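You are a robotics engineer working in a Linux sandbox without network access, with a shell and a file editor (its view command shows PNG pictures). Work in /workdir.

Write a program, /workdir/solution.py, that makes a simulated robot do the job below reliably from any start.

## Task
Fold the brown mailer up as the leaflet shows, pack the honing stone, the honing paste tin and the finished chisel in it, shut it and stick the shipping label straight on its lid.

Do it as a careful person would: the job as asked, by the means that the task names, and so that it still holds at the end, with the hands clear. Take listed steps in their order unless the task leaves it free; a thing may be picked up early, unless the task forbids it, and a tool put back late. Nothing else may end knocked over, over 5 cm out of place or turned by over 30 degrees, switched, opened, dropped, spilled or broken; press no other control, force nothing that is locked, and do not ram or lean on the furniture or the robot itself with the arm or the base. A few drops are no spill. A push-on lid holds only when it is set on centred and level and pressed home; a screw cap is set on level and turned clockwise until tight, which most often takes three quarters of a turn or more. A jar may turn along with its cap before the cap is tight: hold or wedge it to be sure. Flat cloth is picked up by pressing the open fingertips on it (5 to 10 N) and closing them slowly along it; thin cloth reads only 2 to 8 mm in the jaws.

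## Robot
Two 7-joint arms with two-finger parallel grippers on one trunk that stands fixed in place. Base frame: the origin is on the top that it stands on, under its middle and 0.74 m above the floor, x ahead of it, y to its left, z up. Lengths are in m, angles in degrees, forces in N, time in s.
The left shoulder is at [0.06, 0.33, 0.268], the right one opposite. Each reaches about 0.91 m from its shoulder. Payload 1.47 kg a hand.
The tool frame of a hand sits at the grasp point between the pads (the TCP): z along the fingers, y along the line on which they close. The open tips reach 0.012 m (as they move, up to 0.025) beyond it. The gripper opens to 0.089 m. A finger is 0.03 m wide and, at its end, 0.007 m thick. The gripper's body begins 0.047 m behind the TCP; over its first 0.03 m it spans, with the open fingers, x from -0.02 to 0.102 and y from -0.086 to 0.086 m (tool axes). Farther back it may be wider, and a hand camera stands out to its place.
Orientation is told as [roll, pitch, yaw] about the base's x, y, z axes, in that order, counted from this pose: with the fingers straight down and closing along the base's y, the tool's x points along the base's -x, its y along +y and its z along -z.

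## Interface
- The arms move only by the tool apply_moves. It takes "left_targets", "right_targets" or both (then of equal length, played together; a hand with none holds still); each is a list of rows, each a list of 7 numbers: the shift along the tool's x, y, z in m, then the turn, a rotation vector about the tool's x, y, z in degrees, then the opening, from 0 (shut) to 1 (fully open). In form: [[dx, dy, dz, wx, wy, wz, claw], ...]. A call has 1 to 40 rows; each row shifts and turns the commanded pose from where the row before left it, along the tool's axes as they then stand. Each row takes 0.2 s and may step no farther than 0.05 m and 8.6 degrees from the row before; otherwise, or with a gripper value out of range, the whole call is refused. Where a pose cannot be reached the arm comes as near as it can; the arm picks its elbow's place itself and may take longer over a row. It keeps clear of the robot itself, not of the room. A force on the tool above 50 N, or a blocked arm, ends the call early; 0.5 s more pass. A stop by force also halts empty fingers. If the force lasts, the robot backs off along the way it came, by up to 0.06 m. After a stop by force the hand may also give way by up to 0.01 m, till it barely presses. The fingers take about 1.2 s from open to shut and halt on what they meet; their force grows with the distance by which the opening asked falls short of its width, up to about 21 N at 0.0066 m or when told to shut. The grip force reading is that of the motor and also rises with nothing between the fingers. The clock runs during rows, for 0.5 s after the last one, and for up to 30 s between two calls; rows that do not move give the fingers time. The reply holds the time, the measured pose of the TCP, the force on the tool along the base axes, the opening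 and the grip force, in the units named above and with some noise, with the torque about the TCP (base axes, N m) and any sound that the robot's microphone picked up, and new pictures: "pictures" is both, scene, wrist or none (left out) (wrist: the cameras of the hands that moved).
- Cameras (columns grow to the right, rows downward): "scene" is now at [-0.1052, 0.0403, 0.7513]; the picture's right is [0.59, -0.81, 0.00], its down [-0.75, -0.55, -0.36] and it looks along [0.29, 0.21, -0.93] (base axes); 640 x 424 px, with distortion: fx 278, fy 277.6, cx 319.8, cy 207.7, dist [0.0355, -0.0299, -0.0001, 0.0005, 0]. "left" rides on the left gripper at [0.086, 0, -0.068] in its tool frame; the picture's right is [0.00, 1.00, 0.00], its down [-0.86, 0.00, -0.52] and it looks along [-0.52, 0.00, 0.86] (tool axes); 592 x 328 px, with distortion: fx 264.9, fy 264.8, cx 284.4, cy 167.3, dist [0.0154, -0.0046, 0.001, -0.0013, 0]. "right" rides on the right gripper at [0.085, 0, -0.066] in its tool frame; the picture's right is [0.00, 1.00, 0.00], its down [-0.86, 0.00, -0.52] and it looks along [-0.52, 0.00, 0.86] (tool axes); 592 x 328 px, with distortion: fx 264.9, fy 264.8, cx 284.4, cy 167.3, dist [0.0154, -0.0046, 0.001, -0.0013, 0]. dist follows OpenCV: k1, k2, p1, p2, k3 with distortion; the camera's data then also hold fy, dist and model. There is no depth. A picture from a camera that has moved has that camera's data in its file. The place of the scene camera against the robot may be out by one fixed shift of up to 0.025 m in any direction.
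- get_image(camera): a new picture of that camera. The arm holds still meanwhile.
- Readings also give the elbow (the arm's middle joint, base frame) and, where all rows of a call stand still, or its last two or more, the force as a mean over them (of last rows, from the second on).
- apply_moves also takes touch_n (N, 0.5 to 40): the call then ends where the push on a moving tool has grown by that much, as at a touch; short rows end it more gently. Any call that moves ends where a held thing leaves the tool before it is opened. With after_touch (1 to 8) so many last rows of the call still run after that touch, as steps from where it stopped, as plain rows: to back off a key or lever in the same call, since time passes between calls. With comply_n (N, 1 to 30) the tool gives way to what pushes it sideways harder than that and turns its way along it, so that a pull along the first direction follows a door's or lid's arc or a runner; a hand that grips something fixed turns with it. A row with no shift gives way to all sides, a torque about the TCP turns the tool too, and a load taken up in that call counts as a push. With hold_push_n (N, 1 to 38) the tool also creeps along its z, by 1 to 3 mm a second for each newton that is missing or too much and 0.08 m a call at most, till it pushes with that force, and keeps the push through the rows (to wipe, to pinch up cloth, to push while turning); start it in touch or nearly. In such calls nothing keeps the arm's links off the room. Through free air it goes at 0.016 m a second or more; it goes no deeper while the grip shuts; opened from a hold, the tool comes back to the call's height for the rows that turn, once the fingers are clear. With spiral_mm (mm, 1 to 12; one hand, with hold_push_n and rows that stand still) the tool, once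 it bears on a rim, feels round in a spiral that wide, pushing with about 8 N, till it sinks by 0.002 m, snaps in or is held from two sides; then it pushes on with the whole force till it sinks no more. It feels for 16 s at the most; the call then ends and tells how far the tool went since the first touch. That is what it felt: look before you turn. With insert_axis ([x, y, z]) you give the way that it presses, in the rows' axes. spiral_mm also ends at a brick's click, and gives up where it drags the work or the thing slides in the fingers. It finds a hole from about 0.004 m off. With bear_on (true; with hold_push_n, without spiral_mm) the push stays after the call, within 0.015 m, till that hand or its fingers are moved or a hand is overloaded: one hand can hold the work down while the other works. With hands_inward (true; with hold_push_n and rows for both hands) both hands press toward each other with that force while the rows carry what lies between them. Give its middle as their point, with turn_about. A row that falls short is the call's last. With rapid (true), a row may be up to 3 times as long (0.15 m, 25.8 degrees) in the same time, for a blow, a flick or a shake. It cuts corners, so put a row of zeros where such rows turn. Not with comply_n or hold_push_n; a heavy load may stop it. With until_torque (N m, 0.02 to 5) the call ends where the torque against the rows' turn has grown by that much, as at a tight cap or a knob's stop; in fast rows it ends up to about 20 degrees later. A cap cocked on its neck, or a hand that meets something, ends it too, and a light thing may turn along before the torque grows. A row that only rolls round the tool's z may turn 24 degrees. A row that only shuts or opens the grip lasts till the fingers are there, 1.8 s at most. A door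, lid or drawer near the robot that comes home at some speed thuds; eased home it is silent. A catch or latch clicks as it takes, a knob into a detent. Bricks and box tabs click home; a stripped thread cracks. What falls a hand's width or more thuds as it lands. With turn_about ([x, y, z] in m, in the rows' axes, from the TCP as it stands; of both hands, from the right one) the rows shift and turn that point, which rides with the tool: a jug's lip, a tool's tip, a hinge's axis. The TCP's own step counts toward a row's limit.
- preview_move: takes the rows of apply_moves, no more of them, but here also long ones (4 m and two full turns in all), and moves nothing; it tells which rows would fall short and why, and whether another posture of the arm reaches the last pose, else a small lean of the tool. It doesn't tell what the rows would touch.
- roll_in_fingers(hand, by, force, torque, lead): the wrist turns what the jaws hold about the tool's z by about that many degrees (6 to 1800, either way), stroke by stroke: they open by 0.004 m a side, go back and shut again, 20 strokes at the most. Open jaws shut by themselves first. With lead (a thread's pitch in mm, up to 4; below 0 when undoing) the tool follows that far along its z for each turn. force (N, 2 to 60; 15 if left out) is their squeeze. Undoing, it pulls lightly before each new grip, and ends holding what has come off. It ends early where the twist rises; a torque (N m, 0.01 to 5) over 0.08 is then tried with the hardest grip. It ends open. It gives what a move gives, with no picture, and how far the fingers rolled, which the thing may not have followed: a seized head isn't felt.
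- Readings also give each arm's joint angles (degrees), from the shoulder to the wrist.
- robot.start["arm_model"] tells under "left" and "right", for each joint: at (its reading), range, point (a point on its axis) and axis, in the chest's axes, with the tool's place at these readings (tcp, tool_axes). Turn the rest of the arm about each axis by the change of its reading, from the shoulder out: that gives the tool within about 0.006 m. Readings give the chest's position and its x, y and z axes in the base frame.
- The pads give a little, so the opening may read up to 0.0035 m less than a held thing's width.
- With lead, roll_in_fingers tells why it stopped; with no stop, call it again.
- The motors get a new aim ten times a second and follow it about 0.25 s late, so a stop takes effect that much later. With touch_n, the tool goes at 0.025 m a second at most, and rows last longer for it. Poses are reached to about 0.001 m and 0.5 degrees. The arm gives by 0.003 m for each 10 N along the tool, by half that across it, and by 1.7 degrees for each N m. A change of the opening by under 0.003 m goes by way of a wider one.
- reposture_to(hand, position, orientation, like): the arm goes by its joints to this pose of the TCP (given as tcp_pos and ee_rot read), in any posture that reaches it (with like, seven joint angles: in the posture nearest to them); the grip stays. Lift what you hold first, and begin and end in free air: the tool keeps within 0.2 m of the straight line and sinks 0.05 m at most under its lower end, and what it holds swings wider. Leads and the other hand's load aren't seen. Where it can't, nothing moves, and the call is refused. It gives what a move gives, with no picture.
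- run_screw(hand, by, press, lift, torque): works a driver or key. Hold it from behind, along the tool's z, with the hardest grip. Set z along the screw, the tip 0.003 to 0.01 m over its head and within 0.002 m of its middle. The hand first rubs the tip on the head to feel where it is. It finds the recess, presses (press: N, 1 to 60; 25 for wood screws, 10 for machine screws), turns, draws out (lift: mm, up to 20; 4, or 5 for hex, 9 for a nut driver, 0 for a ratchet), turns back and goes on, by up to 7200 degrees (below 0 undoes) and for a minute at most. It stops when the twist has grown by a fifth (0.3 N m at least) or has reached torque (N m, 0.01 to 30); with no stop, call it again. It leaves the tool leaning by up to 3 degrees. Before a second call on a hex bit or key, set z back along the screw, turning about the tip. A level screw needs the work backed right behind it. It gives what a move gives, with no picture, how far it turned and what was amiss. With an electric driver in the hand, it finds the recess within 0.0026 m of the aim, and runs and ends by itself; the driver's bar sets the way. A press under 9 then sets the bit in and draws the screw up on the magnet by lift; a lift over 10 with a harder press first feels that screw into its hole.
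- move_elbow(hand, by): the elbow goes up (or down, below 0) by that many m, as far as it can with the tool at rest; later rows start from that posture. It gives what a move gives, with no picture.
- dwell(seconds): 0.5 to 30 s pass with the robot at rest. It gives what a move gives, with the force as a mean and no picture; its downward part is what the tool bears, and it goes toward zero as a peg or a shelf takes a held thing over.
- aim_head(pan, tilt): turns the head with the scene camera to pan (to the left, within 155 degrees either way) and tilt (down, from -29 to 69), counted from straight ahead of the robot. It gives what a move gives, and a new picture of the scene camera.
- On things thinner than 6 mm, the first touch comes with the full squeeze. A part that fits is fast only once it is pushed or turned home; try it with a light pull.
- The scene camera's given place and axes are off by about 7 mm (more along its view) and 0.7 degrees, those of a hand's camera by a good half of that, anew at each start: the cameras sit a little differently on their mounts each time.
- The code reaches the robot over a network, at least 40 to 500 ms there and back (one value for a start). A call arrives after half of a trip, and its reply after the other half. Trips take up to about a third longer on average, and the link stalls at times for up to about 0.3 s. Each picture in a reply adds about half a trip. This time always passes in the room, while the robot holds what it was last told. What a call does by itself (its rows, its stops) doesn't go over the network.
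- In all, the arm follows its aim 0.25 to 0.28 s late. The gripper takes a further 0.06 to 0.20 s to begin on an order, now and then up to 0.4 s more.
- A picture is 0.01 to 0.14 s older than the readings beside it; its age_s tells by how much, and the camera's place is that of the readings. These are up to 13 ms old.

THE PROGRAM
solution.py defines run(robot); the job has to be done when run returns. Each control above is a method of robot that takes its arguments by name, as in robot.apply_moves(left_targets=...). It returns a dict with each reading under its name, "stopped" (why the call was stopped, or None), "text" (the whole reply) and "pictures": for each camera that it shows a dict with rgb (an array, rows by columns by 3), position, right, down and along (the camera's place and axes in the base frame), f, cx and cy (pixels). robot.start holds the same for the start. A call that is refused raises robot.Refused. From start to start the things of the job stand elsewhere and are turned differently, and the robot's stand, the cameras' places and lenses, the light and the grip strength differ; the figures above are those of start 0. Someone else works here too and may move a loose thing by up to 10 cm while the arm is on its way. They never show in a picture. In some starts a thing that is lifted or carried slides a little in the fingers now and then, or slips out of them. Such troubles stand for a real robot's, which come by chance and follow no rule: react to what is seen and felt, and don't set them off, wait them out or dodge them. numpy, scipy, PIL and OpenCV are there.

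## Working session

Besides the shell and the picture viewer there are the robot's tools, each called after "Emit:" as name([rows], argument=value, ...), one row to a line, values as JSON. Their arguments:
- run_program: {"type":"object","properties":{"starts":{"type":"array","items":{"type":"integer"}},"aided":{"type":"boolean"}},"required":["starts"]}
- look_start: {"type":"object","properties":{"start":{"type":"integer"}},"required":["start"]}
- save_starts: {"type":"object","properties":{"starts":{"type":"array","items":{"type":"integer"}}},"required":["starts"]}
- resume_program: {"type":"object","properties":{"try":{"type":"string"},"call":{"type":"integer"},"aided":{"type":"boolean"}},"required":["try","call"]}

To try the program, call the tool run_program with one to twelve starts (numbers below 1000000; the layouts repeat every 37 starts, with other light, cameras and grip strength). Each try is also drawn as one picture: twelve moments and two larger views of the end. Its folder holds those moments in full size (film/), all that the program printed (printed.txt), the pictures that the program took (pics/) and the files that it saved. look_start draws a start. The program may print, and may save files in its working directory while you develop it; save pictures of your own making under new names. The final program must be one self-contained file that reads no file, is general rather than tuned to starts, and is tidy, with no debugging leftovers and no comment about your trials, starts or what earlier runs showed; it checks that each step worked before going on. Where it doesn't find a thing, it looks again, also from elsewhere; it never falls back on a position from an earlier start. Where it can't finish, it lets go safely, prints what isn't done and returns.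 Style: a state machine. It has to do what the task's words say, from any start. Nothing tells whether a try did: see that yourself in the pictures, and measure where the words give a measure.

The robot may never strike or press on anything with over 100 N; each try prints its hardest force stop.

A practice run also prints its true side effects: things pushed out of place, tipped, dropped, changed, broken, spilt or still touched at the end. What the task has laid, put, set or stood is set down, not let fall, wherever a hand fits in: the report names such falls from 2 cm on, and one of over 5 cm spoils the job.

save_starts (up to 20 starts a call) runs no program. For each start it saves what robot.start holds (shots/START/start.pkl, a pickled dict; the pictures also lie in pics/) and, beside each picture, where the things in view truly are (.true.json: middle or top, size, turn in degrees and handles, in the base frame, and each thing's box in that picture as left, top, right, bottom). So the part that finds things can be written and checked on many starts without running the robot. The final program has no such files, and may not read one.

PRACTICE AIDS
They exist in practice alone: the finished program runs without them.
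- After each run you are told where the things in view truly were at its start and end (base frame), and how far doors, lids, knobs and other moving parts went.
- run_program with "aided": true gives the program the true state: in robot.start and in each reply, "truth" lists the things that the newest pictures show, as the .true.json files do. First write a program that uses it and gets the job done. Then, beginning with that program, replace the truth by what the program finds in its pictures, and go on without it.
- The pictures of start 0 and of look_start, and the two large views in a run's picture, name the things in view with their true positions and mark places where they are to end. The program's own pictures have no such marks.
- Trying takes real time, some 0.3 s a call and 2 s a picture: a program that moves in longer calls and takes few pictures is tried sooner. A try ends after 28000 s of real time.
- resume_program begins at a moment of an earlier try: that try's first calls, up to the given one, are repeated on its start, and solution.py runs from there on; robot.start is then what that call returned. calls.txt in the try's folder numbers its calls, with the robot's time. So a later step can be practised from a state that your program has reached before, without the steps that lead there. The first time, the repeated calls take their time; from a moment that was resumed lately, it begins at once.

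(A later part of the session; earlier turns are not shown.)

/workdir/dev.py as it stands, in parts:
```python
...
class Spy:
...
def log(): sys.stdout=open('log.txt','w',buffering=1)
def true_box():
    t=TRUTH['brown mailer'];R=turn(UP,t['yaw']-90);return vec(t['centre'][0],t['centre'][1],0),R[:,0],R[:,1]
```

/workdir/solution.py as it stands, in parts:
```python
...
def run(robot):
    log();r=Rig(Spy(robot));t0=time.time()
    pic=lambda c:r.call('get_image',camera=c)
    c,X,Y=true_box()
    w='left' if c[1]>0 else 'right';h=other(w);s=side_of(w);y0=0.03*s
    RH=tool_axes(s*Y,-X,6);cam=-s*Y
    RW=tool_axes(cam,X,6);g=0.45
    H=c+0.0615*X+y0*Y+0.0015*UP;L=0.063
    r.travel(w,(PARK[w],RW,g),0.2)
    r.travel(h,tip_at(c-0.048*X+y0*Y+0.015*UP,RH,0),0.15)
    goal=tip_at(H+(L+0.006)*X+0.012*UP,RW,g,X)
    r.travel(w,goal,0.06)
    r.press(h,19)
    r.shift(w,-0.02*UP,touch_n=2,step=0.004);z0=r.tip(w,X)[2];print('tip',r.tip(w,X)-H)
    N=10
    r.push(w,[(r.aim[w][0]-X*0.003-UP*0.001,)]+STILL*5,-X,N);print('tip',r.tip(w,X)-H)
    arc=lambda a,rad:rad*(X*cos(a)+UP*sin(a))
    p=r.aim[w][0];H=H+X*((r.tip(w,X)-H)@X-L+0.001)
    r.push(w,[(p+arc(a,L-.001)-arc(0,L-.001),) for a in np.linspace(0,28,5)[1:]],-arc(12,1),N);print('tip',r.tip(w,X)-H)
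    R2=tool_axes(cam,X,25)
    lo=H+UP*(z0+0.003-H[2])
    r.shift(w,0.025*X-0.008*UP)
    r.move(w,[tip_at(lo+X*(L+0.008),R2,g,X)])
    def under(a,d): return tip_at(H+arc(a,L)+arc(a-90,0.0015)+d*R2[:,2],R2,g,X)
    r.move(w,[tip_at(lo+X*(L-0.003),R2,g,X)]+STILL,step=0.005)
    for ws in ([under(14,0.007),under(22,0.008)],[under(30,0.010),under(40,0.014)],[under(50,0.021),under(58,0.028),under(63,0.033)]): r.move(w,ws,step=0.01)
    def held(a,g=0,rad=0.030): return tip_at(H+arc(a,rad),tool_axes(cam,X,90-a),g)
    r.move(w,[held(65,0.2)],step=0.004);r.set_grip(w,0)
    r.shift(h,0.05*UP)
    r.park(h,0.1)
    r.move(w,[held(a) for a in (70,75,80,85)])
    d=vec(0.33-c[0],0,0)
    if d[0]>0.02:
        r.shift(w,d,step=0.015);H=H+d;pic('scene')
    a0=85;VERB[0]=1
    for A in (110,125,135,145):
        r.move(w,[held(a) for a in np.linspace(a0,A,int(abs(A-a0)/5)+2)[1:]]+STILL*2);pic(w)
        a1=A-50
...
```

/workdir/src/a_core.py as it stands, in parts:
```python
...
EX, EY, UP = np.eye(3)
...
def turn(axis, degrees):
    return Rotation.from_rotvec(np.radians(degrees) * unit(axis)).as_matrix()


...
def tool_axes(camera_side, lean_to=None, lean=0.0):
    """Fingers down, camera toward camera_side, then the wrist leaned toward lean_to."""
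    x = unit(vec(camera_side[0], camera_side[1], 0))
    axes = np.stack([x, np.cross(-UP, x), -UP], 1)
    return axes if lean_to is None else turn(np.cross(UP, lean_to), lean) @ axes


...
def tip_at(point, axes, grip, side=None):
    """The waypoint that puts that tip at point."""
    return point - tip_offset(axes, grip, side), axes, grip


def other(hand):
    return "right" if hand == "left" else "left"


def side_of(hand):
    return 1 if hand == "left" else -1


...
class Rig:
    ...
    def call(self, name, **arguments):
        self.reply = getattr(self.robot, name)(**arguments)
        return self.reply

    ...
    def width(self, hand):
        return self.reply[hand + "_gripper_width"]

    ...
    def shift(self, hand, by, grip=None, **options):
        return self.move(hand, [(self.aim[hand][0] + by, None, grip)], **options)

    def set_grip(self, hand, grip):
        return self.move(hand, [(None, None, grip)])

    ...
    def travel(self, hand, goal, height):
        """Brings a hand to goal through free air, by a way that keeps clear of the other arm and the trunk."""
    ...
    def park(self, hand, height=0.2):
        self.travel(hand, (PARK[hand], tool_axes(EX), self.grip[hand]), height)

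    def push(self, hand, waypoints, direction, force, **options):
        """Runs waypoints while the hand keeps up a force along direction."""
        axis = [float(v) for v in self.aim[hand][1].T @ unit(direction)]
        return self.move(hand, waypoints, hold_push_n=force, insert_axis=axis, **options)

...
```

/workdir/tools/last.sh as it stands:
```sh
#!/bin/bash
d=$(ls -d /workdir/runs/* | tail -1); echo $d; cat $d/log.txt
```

```bash
cd /workdir; tools/last.sh
```

```text
/workdir/runs/021_start17
#1 3s travel:235  l[361.3 480.  242. ] F=[-0.7, -0.3, -0.3] w=40.2 {}[([0.175, 0.077, 0.002], 90.0, 0)] 
#2 7s travel:235  r[126.9 108.8  40.7] F=[0.1, 0.2, 1.0] w=0.0 {}[([0.175, 0.077, 0.002], 90.0, 0)] 
#3 10s travel:235  l[287.  109.5  40.9] F=[-0.1, -0.5, 0.3] w=40.2 {}[([0.175, 0.077, 0.002], 90.0, 0)] 
#4 12s press:256  r[124.8 107.3  27.4] F=[-0.4, -0.1, 0.2] w=0.0 {}[([0.175, 0.077, 0.002], 90.0, 0)] stopped in row 4 (right hand): touch
#5 13s push:252<press:258  r[124.7 108.7  27. ] F=[-1.2, -6.3, 17.8] w=0.0 {}[([0.175, 0.078, 0.002], 90.0, 0)] 
#6 15s   l[288.1 110.5  26.7] F=[-1.0, 0.6, 0.5] w=40.2 r[124.7 108.7  27. ] F=[-1.1, -7.0, 18.9] w=0.0 {}[([0.175, 0.078, 0.002], 90.0, 0)] stopped in row 5 (left hand): touch
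tip [ 0.0691  0.0035 -0.0009]
#7 17s push:252  l[276.8 109.5  27.3] F=[9.6, 1.3, -1.2] w=41.7 r[123.7 110.2  27. ] F=[-0.9, -5.6, 18.5] w=0.0 {}[([0.171, 0.079, 0.002], 90.0, 0)] 
tip [ 0.0588  0.0025 -0.0001]
#8 18s push:252  l[270.6 109.2  57.1] F=[13.1, 3.8, -0.2] w=42.5 r[122.4 110.6  28.1] F=[-4.8, -5.1, 19.3] w=0.0 {'front': 15.8, 'back': 4.4}[([0.17, 0.079, 0.006], 89.0, 4)] 
tip [0.0564 0.0021 0.0299]
#9 19s   l[288.5 109.8  44.8] F=[-0.2, -0.1, 0.4] w=40.0 r[122.6 110.6  26.8] F=[-3.6, -6.1, 19.4] w=0.0 {}[([0.17, 0.079, 0.002], 89.0, 0)] 
#10 20s   l[296.5 107.5  35.5] F=[-0.1, 0.2, 0.6] w=40.0 r[122.6 110.6  26.8] F=[-2.7, -4.8, 18.6] w=0.0 {}[([0.17, 0.079, 0.002], 89.0, 0)] 
#11 22s   l[287.4 107.5  34.9] F=[0.6, -0.3, -0.1] w=40.0 r[122.6 110.6  26.8] F=[-2.8, -4.4, 18.6] w=0.0 {}[([0.17, 0.079, 0.002], 89.0, 0)] 
#12 23s   l[281.9 108.6  47.7] F=[-0.5, 0.3, -0.7] w=40.0 r[122.7 110.6  26.8] F=[-3.0, -3.9, 19.2] w=0.0 {}[([0.17, 0.079, 0.002], 89.0, 0)] 
#13 24s   l[270.3 108.3  61.1] F=[-0.2, -0.4, -0.5] w=40.0 r[122.7 110.7  26.8] F=[-2.6, -3.8, 19.4] w=0.0 {}[([0.17, 0.079, 0.002], 89.0, 0)] 
#14 26s   l[242.9 106.9  59. ] F=[-0.3, -0.2, -0.8] w=40.0 r[122.7 110.7  26.8] F=[-1.5, -3.8, 18.6] w=0.0 {}[([0.17, 0.079, 0.002], 89.0, 0)] 
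#15 27s   l[258.6 107.7  52. ] F=[-0.4, 0.8, -1.4] w=17.9 r[122.7 110.7  26.8] F=[-3.1, -4.3, 18.7] w=0.0 {}[([0.17, 0.079, 0.002], 89.0, 0)] 
#16 28s set_grip:191  l[258.7 107.7  51.9] F=[0.9, -0.6, -0.1] w=0.2 r[122.7 110.8  26.8] F=[-2.7, -4.7, 19.3] w=0.0 {}[([0.17, 0.079, 0.002], 89.0, 0)] 
#17 30s   r[125.3 105.8  68.8] F=[-0.1, 0.3, 0.2] w=0.0 {}[([0.17, 0.079, 0.002], 89.0, 0)] 
#18 36s travel:235<park:247  r[ 359.5 -475.   242.9] F=[-1.0, -1.0, 0.7] w=0.0 {}[([0.17, 0.079, 0.002], 89.0, 0)] 
#19 37s   l[240.3 107.8  55.4] F=[-0.9, -0.9, -0.8] w=0.2 {}[([0.17, 0.079, 0.002], 89.0, 0)] 
#20 40s   l[394.6 107.4  56.8] F=[-0.7, 0.4, -0.5] w=0.2 {}[([0.17, 0.079, 0.002], 89.0, 0)] 
#21 0s  get_image {}[([0.17, 0.079, 0.002], 89.0, 0)] taken
#22 43s   l[372.3 107.8  54.6] F=[0.6, 0.6, 0.0] w=0.2 T=[-0.03, 0.0, 0.02] q=[ 30   0   4 155 -54  14  -5] {}[([0.17, 0.079, 0.002], 89.0, 0)] 
#23 0s  get_image {}[([0.17, 0.079, 0.002], 89.0, 0)] taken
#24 46s   l[416.5 108.6  48.8] F=[0.2, -0.3, -0.3] w=0.2 T=[0.0, 0.02, 0.04] q=[ 21  27   5 112  11  68 -71] {}[([0.17, 0.079, 0.002], 89.0, 0)] 
#25 47s set_grip:191  l[416.4 108.6  48.8] F=[0.2, 0.4, 0.0] w=62.1 T=[0.0, -0.03, 0.0] q=[ 21  27   5 112  11  68 -71] {}[([0.17, 0.079, 0.002], 89.0, 0)] 
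#26 0s  get_image {}[([0.17, 0.079, 0.002], 89.0, 0)] taken
#27 49s set_grip:191  l[416.3 108.6  48.7] F=[0.1, -0.1, -0.5] w=0.0 T=[-0.04, 0.01, -0.02] q=[ 21  27   5 112  11  68 -71] {}[([0.17, 0.079, 0.002], 89.0, 0)] 
#28 53s   l[359.8 106.8  45.7] F=[0.1, 0.0, -0.2] w=0.0 T=[0.0, 0.01, -0.01] q=[  34    0    6  156 -101   22   46] {}[([0.17, 0.079, 0.002], 89.0, 0)] 
#29 0s  get_image {}[([0.17, 0.079, 0.002], 89.0, 0)] taken
#30 56s   l[405.7 108.1  53.6] F=[0.9, -0.5, 0.0] w=0.0 T=[-0.01, -0.01, -0.02] q=[ 24  15   6 129   8  50 -66] {}[([0.17, 0.079, 0.002], 89.0, 0)] 
#31 58s set_grip:191  l[405.6 108.1  53.6] F=[-0.1, 0.5, -0.4] w=62.8 T=[-0.03, 0.04, 0.01] q=[ 24  15   6 129   8  50 -66] {}[([0.17, 0.079, 0.002], 89.0, 0)] 
#32 0s  get_image {}[([0.17, 0.079, 0.002], 89.0, 0)] taken
#33 60s set_grip:191  l[405.5 108.1  53.5] F=[-0.3, 0.0, -0.6] w=0.0 T=[0.0, -0.03, 0.0] q=[ 24  15   6 129   8  50 -66] {}[([0.17, 0.079, 0.002], 89.0, 0)] 
#34 63s   l[352.8 106.7  39.5] F=[-0.6, 0.2, -0.7] w=0.0 T=[0.03, 0.03, -0.01] q=[  38    2   10  158 -112   35   64] {}[([0.17, 0.079, 0.002], 89.0, 0)] 
#35 0s  get_image {}[([0.17, 0.079, 0.002], 89.0, 0)] taken
#36 66s   l[396.1 107.8  54. ] F=[-0.1, 0.4, -0.3] w=0.0 T=[-0.01, 0.01, 0.0] q=[ 26   8   6 139   3  37 -60] {}[([0.17, 0.079, 0.002], 89.0, 0)] 
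#37 68s set_grip:191  l[396.  107.9  53.9] F=[0.2, 0.4, 0.1] w=62.1 T=[0.04, 0.01, -0.02] q=[ 26   8   6 139   3  37 -60] {}[([0.17, 0.079, 0.002], 89.0, 0)] 
#38 0s  get_image {}[([0.17, 0.079, 0.002], 89.0, 0)] taken
#39 70s set_grip:191  l[396.  107.9  53.9] F=[-0.6, -0.3, 0.0] w=0.0 T=[-0.02, 0.02, -0.01] q=[ 26   8   6 139   3  37 -60] {}[([0.17, 0.079, 0.002], 89.0, 0)] 
#40 74s   l[346.7 106.4  31.4] F=[0.3, -0.1, -0.9] w=0.0 T=[-0.02, 0.0, -0.03] q=[  43    8   15  160 -114   52   76] {}[([0.17, 0.079, 0.002], 89.0, 0)] 
#41 0s  get_image {}[([0.17, 0.079, 0.002], 89.0, 0)] taken
#42 77s   l[387.5 106.8  54.5] F=[-0.4, -0.5, -0.1] w=0.0 T=[-0.01, -0.01, -0.01] q=[ 28   3   6 148  -8  25 -48] {}[([0.17, 0.079, 0.002], 89.0, 0)] 
#43 79s set_grip:191  l[387.4 106.9  54.4] F=[0.0, -0.6, 0.2] w=62.0 T=[0.02, -0.02, 0.0] q=[ 28   3   6 148  -8  25 -48] {}[([0.17, 0.079, 0.002], 89.0, 0)] 
#44 0s  get_image {}[([0.17, 0.079, 0.002], 89.0, 0)] taken
#45 81s set_grip:191  l[387.4 106.9  54.3] F=[-0.3, 0.7, 0.3] w=0.1 T=[-0.04, 0.0, -0.01] q=[ 28   3   6 148  -8  25 -48] {}[([0.17, 0.079, 0.002], 89.0, 0)] 
#46 82s set_grip:191  l[387.5 106.9  54.3] F=[0.3, -0.5, -0.9] w=43.9 T=[0.03, -0.03, -0.01] q=[ 28   3   6 148  -8  25 -48] {}[([0.17, 0.079, 0.002], 89.0, 0)] 
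#47 83s   l[386.6 107.6 155. ] F=[0.4, 0.3, -0.1] w=43.9 T=[0.0, 0.01, -0.01] q=[ 34 -11   1 143  -4  44 -52] {}[([0.17, 0.079, 0.002], 89.0, 0)] 
#48 0s  get_image {}[([0.17, 0.079, 0.002], 89.0, 0)] taken
```

```bash
cd /workdir && python3 - <<'EOF'
s=open('src/a_core.py').read()
s=s.replace('''        self.reply = getattr(self.robot, name)(**arguments)
''','''        self.reply = {**self.reply, **getattr(self.robot, name)(**arguments)}
''')
open('src/a_core.py','w').write(s)
s=open('solution.py').read()
s=s.replace("RH=tool_axes(s*Y,-X,6)","RH=tool_axes(s*Y,-X,14)").replace("c-0.048*X+y0*Y+0.015*UP","c+0.002*X+(y0-0.015*s)*Y+0.015*UP").replace("RW=tool_axes(cam,X,6);g=0.45","RW=tool_axes(cam,X,9);g=0.33").replace("np.linspace(0,28,5)","np.linspace(0,36,7)")
s=s.replace("r.set_grip(w,0)\n    r.shift(h","r.set_grip(w,0)\n    if r.width(w)<0.001: return\n    r.shift(h")
open('solution.py','w').write(s)
EOF
```

```text
(no output)
```

Emit:
run_program(starts=[17], aided=true)

```text
start 17: the program ran to its end; ended at 28 s after 16 calls; force stops 0; side effects: pk box is still touched; picture: runs/022_start17/film.png
truly, at the start (base frame, m): brown mailer middle [0.175, 0.077, 0.002], turned 90.0 degrees; honing stone middle [0.254, -0.266, 0.009], turned -151.0 degrees; brown mailer inside top [0.171, 0.077, 0.003], turned 90.0 degrees; honing paste tin middle [0.24, -0.409, 0.009], turned -148.0 degrees; finished chisel middle [0.207, -0.193, 0.01], turned -176.0 degrees; shipping label middle [0.253, 0.489, 0.075], turned 66.0 degrees; brown mailer front wall middle [0.267, 0.077, 0.002], turned to 0.0 degrees (shut 90.0, open 0.0); brown mailer right front ear middle [0.266, 0.209, 0.002], turned to -0.0 degrees (shut 90.0, open 0.0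); brown mailer left front ear middle [0.266, -0.056, 0.002], turned to -0.0 degrees (shut 90.0, open 0.0); brown mailer right outer wall middle [0.175, 0.217, 0.002], turned to 0.0 degrees (shut 90.0, open 0.0); brown mailer left inner wall middle [0.175, -0.133, 0.002], turned to 0.0 degrees (shut 90.0, open 0.0); brown mailer left wall top middle [0.175, -0.098, 0.002], turned to 0.0 degrees (shut 90.0, open 0.0); brown mailer right wall top middle [0.175, 0.251, 0.002], turned to 0.0 degrees (shut 90.0, open 0.0); brown mailer left outer wall middle [0.175, -0.063, 0.002], turned to 0.0 degrees (shut 90.0, open 0.0); brown mailer right inner wall middle [0.175, 0.286, 0.002], turned to 0.0 degrees (shut 90.0, open 0.0); brown mailer back wall middle [0.081, 0.077, 0.002], turned to -0.0 degrees (shut 90.0, open 0.0)
truly, at the end (base frame, m): brown mailer middle [0.17, 0.079, 0.002], turned 90.0 degrees; honing stone middle [0.254, -0.266, 0.009], turned -151.0 degrees; brown mailer inside top [0.166, 0.079, 0.003], turned 90.0 degrees; honing paste tin middle [0.24, -0.409, 0.009], turned -148.0 degrees; finished chisel middle [0.207, -0.193, 0.01], turned -176.0 degrees; shipping label middle [0.253, 0.489, 0.075], turned 66.0 degrees; brown mailer front wall middle [0.263, 0.079, 0.002], turned to 0.6 degrees (shut 90.0, open 0.0); brown mailer back wall middle [0.077, 0.079, 0.002], turned to 0.1 degrees (shut 90.0, open 0.0); brown mailer right front ear middle [0.262, 0.211, 0.002], turned to 0.0 degrees (shut 90.0, open 0.0); brown mailer right outer wall middle [0.17, 0.219, 0.002], turned to 0.2 degrees (shut 90.0, open 0.0); brown mailer right back ear middle [0.078, 0.211, 0.002], turned to 0.0 degrees (shut 90.0, open 0.0); brown mailer left outer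 wall middle [0.17, -0.061, 0.002], turned to 0.3 degrees (shut 90.0, open 0.0); brown mailer right wall top middle [0.17, 0.254, 0.002], turned to -0.0 degrees (shut 90.0, open 0.0); brown mailer left front ear middle [0.261, -0.054, 0.002], turned to 0.0 degrees (shut 90.0, open 0.0); brown mailer left back ear middle [0.078, -0.054, 0.002], turned to 0.0 degrees (shut 90.0, open 0.0); brown mailer lid middle [-0.015, 0.079, 0.002], turned to -0.1 degrees (shut 90.0, open 0.0)
truly, parts that move: brown mailer front wall turns from 90 (shut) to 0 (open) degrees: 0 at the start, 0 to 0.6 on the way, 0.6 at the end; brown mailer right front ear turns from 90 (shut) to 0 (open) degrees: -0 at the start, -0 to -0 on the way, 0 at the end; brown mailer left front ear turns from 90 (shut) to 0 (open) degrees: -0 at the start, -0 to -0 on the way, 0 at the end; brown mailer right outer wall turns from 90 (shut) to 0 (open) degrees: 0 at the start, 0 to 0.2 on the way, 0.2 at the end; brown mailer left inner wall turns from 90 (shut) to 0 (open) degrees: 0 at the start, 0 to 0 on the way, 0 at the end; brown mailer left wall top turns from 90 (shut) to 0 (open) degrees: 0 at the start, 0 to 0 on the way, 0 at the end; brown mailer right wall top turns from 90 (shut) to 0 (open) degrees: 0 at the start, 0 to 0 on the way, -0 at the end; brown mailer left outer wall turns from 90 (shut) to 0 (open) degrees: 0 at the start, 0 to 0.3 on the way, 0.3 at the end
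```

```bash
cd /workdir; tools/last.sh | sed 's/\[(\[/[/; s/get_image/pic/' | cut -c1-210
```

```text
/workdir/runs/022_start17
#1 3s travel:235  l[361.  480.3 241.8] F=[-0.7, -0.3, -0.3] w=29.8 {}[0.175, 0.077, 0.002], 90.0, 0)] 
#2 7s travel:235  r[174.   94.   41.2] F=[0.1, -0.1, -0.1] w=0.0 {}[0.175, 0.077, 0.002], 90.0, 0)] 
#3 10s travel:235  l[292.4 109.2  41. ] F=[0.0, -0.3, 0.0] w=29.8 {}[0.175, 0.077, 0.002], 90.0, 0)] 
#4 12s press:256  r[172.   93.   27.6] F=[-1.2, -0.4, 1.2] w=0.0 {}[0.175, 0.077, 0.002], 90.0, 0)] stopped in row 4 (right hand): touch
#5 13s push:252<press:258  r[171.8  93.5  26.5] F=[0.1, -6.7, 18.6] w=0.0 {}[0.175, 0.077, 0.002], 90.0, 0)] 
#6 15s   l[293.3 110.4  27.7] F=[0.9, 0.0, 0.0] w=29.8 r[171.8  93.5  26.5] F=[-1.2, -6.0, 19.1] w=0.0 {}[0.175, 0.077, 0.002], 90.0, 0)] stopped in row 5 (left hand): touch
tip [ 0.0677  0.0034 -0.0007]
#7 17s push:252  l[283.9 110.3  28.2] F=[8.6, 3.0, 1.7] w=31.3 r[171.2  94.7  26.6] F=[-2.0, -6.0, 21.3] w=0.0 {}[0.172, 0.078, 0.002], 90.0, 0)] 
tip [ 0.0592  0.0033 -0.0002]
#8 18s push:252  l[263.8 110.6  61.9] F=[0.4, 0.0, 0.0] w=29.7 r[170.2  95.4  26.5] F=[-3.9, -5.6, 19.1] w=0.0 {}[0.17, 0.079, 0.002], 90.0, 0)] 
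tip [0.0409 0.0036 0.0335]
#9 19s   l[287.8 110.   53.3] F=[0.1, -0.7, -0.1] w=29.7 r[170.2  95.5  26.5] F=[-4.2, -5.5, 19.3] w=0.0 {}[0.17, 0.079, 0.002], 90.0, 0)] 
#10 20s   l[301.3 105.8  32.5] F=[1.0, 0.2, -0.1] w=29.7 r[170.2  95.5  26.5] F=[-3.4, -4.8, 18.9] w=0.0 {}[0.17, 0.079, 0.002], 90.0, 0)] 
#11 22s   l[292.3 107.4  33.2] F=[-0.1, -0.1, -0.4] w=29.7 r[170.3  95.5  26.5] F=[-2.9, -4.6, 19.3] w=0.0 {}[0.17, 0.079, 0.002], 90.0, 0)] 
#12 23s   l[286.7 108.1  46.2] F=[-1.0, 0.8, 0.6] w=29.7 r[170.3  95.5  26.5] F=[-2.1, -4.9, 19.1] w=0.0 {}[0.17, 0.079, 0.002], 90.0, 0)] 
#13 24s   l[276.  108.4  58.7] F=[-0.5, -0.6, -0.9] w=29.7 r[170.3  95.5  26.5] F=[-1.9, -4.2, 19.3] w=0.0 {}[0.17, 0.079, 0.002], 90.0, 0)] 
#14 25s   l[248.2 107.1  57.3] F=[-0.6, 0.1, -0.3] w=29.7 r[170.3  95.6  26.5] F=[-2.8, -5.1, 18.8] w=0.0 {}[0.17, 0.079, 0.002], 90.0, 0)] 
#15 26s   l[259.4 107.3  53.3] F=[-1.4, -0.3, 1.1] w=17.7 r[170.3  95.6  26.5] F=[-2.6, -4.6, 18.9] w=0.0 {}[0.17, 0.079, 0.002], 90.0, 0)] 
#16 28s set_grip:191  l[259.4 107.2  53.3] F=[-0.1, 0.0, 0.2] w=0.2 r[170.3  95.6  26.5] F=[-3.1, -4.3, 18.2] w=0.0 {}[0.17, 0.079, 0.002], 90.0, 0)] 
```

```bash
cd /workdir && cat > tools/last.sh <<'EOF'
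#!/bin/bash
# usage: last.sh [run-prefix] [from-line]
cd /workdir; p=${1:-$(ls runs | tail -1 | cut -c1-3)}
for d in runs/${p}_*; do echo "== $d"; sed "s/\[(\[/[/; s/get_image/pic/; s/ taken//; s/0\.\([0-9][0-9][0-9]\)/.\1/g; s/, /,/g; s/ (the readings are from after the stop); the commanded pose is now the measured one//; s/'//g; s/{}//; s/stopped in row/row/; s/  */ /g" $d/log.txt | tail -n +${2:-1} | cut -c1-${W:-230}; done
EOF
cat > solution.py <<'EOF'
import sys; sys.path.insert(0,'/workdir')
from dev import *
def run(robot):
    log();r=Rig(Spy(robot));t0=time.time()
    pic=lambda c:r.call('get_image',camera=c)
    c,X,Y=true_box()
    w='left' if c[1]<0 else 'right';h=other(w);s=side_of(w);y0=0.03*s
    cam=-s*Y;g=0.8
    RW=tool_axes(cam,X,2.8)
    H=c+0.0615*X+y0*Y+0.0015*UP;L=0.063
    r.park(h)
    r.travel(w,tip_at(H+(L+0.008)*X+0.012*UP,RW,g,X),0.1)
    r.shift(w,-0.02*UP,touch_n=2,step=0.004);z0=r.tip(w,X)[2];print('tip',r.tip(w,X)-H)
    r.shift(w,-0.012*X+0.0003*UP,step=0.004)
    r.push(w,STILL*5,-UP,25)
    g2=g-0.005/SPAN
    r.push(w,[(None,None,g2)]+STILL*3,-UP,25);print(r.reply[w+'_grip_force'])
    pivot=r.tip(w,-X)
    for a0,a1 in((0,12),(12,24),(24,40)):
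        p,R=r.aim[w];pivot=r.tip(w,-X)
        T=[turn(-Y,a-a0) for a in np.linspace(a0,a1,5)[1:]]
        r.push(w,[(pivot+t@(p-pivot),t@R) for t in T],-UP,25);print(r.reply[w+'_grip_force'],r.tip(w,X)-H)
    r.shift(w,0.015*UP,grip=1);r.shift(w,0.06*UP);pic(w)
    print(time.time()-t0)
EOF
```

```text
(no output)
```

Emit:
run_program(starts=[17], aided=true)

```text
start 17: the program ran to its end; ended at 21 s after 12 calls; force stops 0; side effects: none; picture: runs/023_start17/film.png
truly, at the start (base frame, m): brown mailer middle [0.175, 0.077, 0.002], turned 90.0 degrees; honing stone middle [0.254, -0.266, 0.009], turned -151.0 degrees; brown mailer inside top [0.171, 0.077, 0.003], turned 90.0 degrees; honing paste tin middle [0.24, -0.409, 0.009], turned -148.0 degrees; finished chisel middle [0.207, -0.193, 0.01], turned -176.0 degrees; shipping label middle [0.253, 0.489, 0.075], turned 66.0 degrees; brown mailer front wall middle [0.267, 0.077, 0.002], turned to 0.0 degrees (shut 90.0, open 0.0); brown mailer right front ear middle [0.266, 0.209, 0.002], turned to -0.0 degrees (shut 90.0, open 0.0); brown mailer left front ear middle [0.266, -0.056, 0.002], turned to -0.0 degrees (shut 90.0, open 0.0); brown mailer right outer wall middle [0.175, 0.217, 0.002], turned to 0.0 degrees (shut 90.0, open 0.0); brown mailer left inner wall middle [0.175, -0.133, 0.002], turned to 0.0 degrees (shut 90.0, open 0.0); brown mailer left wall top middle [0.175, -0.098, 0.002], turned to 0.0 degrees (shut 90.0, open 0.0); brown mailer right wall top middle [0.175, 0.251, 0.002], turned to 0.0 degrees (shut 90.0, open 0.0); brown mailer left outer wall middle [0.175, -0.063, 0.002], turned to 0.0 degrees (shut 90.0, open 0.0); brown mailer right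 inner wall middle [0.175, 0.286, 0.002], turned to 0.0 degrees (shut 90.0, open 0.0); brown mailer back wall middle [0.081, 0.077, 0.002], turned to -0.0 degrees (shut 90.0, open 0.0)
truly, at the end (base frame, m): brown mailer middle [0.154, 0.078, 0.002], turned 91.0 degrees; honing stone middle [0.254, -0.266, 0.009], turned -151.0 degrees; brown mailer inside top [0.15, 0.078, 0.003], turned 91.0 degrees; finished chisel middle [0.207, -0.193, 0.01], turned -176.0 degrees; shipping label middle [0.253, 0.489, 0.075], turned 66.0 degrees; brown mailer front wall middle [0.247, 0.079, 0.002], turned to 0.1 degrees (shut 90.0, open 0.0); brown mailer left front ear middle [0.247, -0.054, 0.002], turned to 0.1 degrees (shut 90.0, open 0.0); brown mailer left outer wall middle [0.156, -0.062, 0.002], turned to 0.2 degrees (shut 90.0, open 0.0); brown mailer right front ear middle [0.244, 0.211, 0.002], turned to 0.0 degrees (shut 90.0, open 0.0); brown mailer left wall top middle [0.156, -0.097, 0.002], turned to -0.0 degrees (shut 90.0, open 0.0); brown mailer back wall middle [0.061, 0.077, 0.002], turned to -0.0 degrees (shut 90.0, open 0.0); brown mailer right outer wall middle [0.153, 0.218, 0.002], turned to 0.1 degrees (shut 90.0, open 0.0); brown mailer left inner wall middle [0.156, -0.132, 0.002], turned to -0.0 degrees (shut 90.0, open 0.0); brown mailer left back ear middle [0.064, -0.056, 0.002], turned to 0.0 degrees (shut 90.0, open 0.0); brown mailer right wall top middle [0.152, 0.252, 0.002], turned to -0.0 degrees (shut 90.0, open 0.0); label feeder middle [0.223, 0.502, 0.038], turned 66.0 degrees
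truly, parts that move: brown mailer front wall turns from 90 (shut) to 0 (open) degrees: 0 at the start, 0 to 0.1 on the way, 0.1 at the end; brown mailer right front ear turns from 90 (shut) to 0 (open) degrees: -0 at the start, -0 to -0 on the way, 0 at the end; brown mailer left front ear turns from 90 (shut) to 0 (open) degrees: -0 at the start, -0 to 0.1 on the way, 0.1 at the end; brown mailer right outer wall turns from 90 (shut) to 0 (open) degrees: 0 at the start, 0 to 0.1 on the way, 0.1 at the end; brown mailer left inner wall turns from 90 (shut) to 0 (open) degrees: 0 at the start, 0 to 0 on the way, -0 at the end; brown mailer left wall top turns from 90 (shut) to 0 (open) degrees: 0 at the start, 0 to 0 on the way, -0 at the end; brown mailer right wall top turns from 90 (shut) to 0 (open) degrees: 0 at the start, 0 to 0 on the way, -0 at the end; brown mailer left outer wall turns from 90 (shut) to 0 (open) degrees: 0 at the start, 0 to 0.2 on the way, 0.2 at the end
```

```bash
cd /workdir && tools/last.sh
```

```text
== runs/023_start17
#1 6s travel:235<park:247 l[361. 479.1 239.7] F=[-0.7,-0.3,-0.3] w=88.6 [.175,.077,.002],90.0,0)] 
#2 9s travel:235 r[276.7 47.4 32.9] F=[0.9,0.2,0.1] w=70.7 [.175,.077,.002],90.0,0)] 
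#3 11s r[273.1 46.5 20.1] F=[-0.5,-0.9,1.4] w=71.3 [.175,.077,.002],90.0,0)] row 5 (right hand): touch
tip [ .0714 -.0004 -.0013]
#4 12s r[260.5 47.5 20.3] F=[0.0,-1.0,0.0] w=70.6 [.171,.077,.002],90.0,0)] 
#5 14s push:252 r[263.5 48.1 17.4] F=[-0.2,-8.1,23.9] w=75.6 [.171,.077,.002],90.0,0)] 
#6 15s push:252 r[263.5 48.7 19.7] F=[-1.4,-8.8,25.1] w=69.7 [.171,.077,.002],90.0,0)] 
12.6
#7 17s push:252 r[258.1 49.7 17.9] F=[1.3,0.1,9.9] w=68.1 [.172,.077,.002],90.0,0)] 
4.7 [.0581 .0026 .0024]
#8 18s push:252 r[256.3 50.2 10.3] F=[4.8,-0.2,13.0] w=68.9 [.172,.077,.002],90.0,0)] 
5.4 [.0588 .0031 .0038]
#9 19s push:252 r[252. 51.5 14.5] F=[-1.8,-0.6,3.7] w=67.6 [.161,.077,.002],91.0,0)] row 3 (right hand): the held thing left the tool; the commanded pose is now the measured one
1.2 [.0543 .0047 .0095]
#10 20s r[253.7 52.1 28.8] F=[0.9,0.5,1.1] w=89.3 [.154,.078,.002],91.0,0)] 
#11 21s r[253.6 50.7 86. ] F=[0.7,0.3,-0.4] w=88.8 [.154,.078,.002],91.0,0)] 
#12 0s pic [.154,.078,.002],91.0,0)]
2.314491033554077
```

```bash
cd /workdir; ls; wc -l src/*.py dev.py lib0.py kin.py solution.py
```

```text
__pycache__
dev.py
kin.py
lib0.py
lib1.py
pics
runs
shots
solution.py
src
start0
tools
v
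  258 src/a_core.py
   32 dev.py
   48 lib0.py
   23 kin.py
   24 solution.py
  385 total
```

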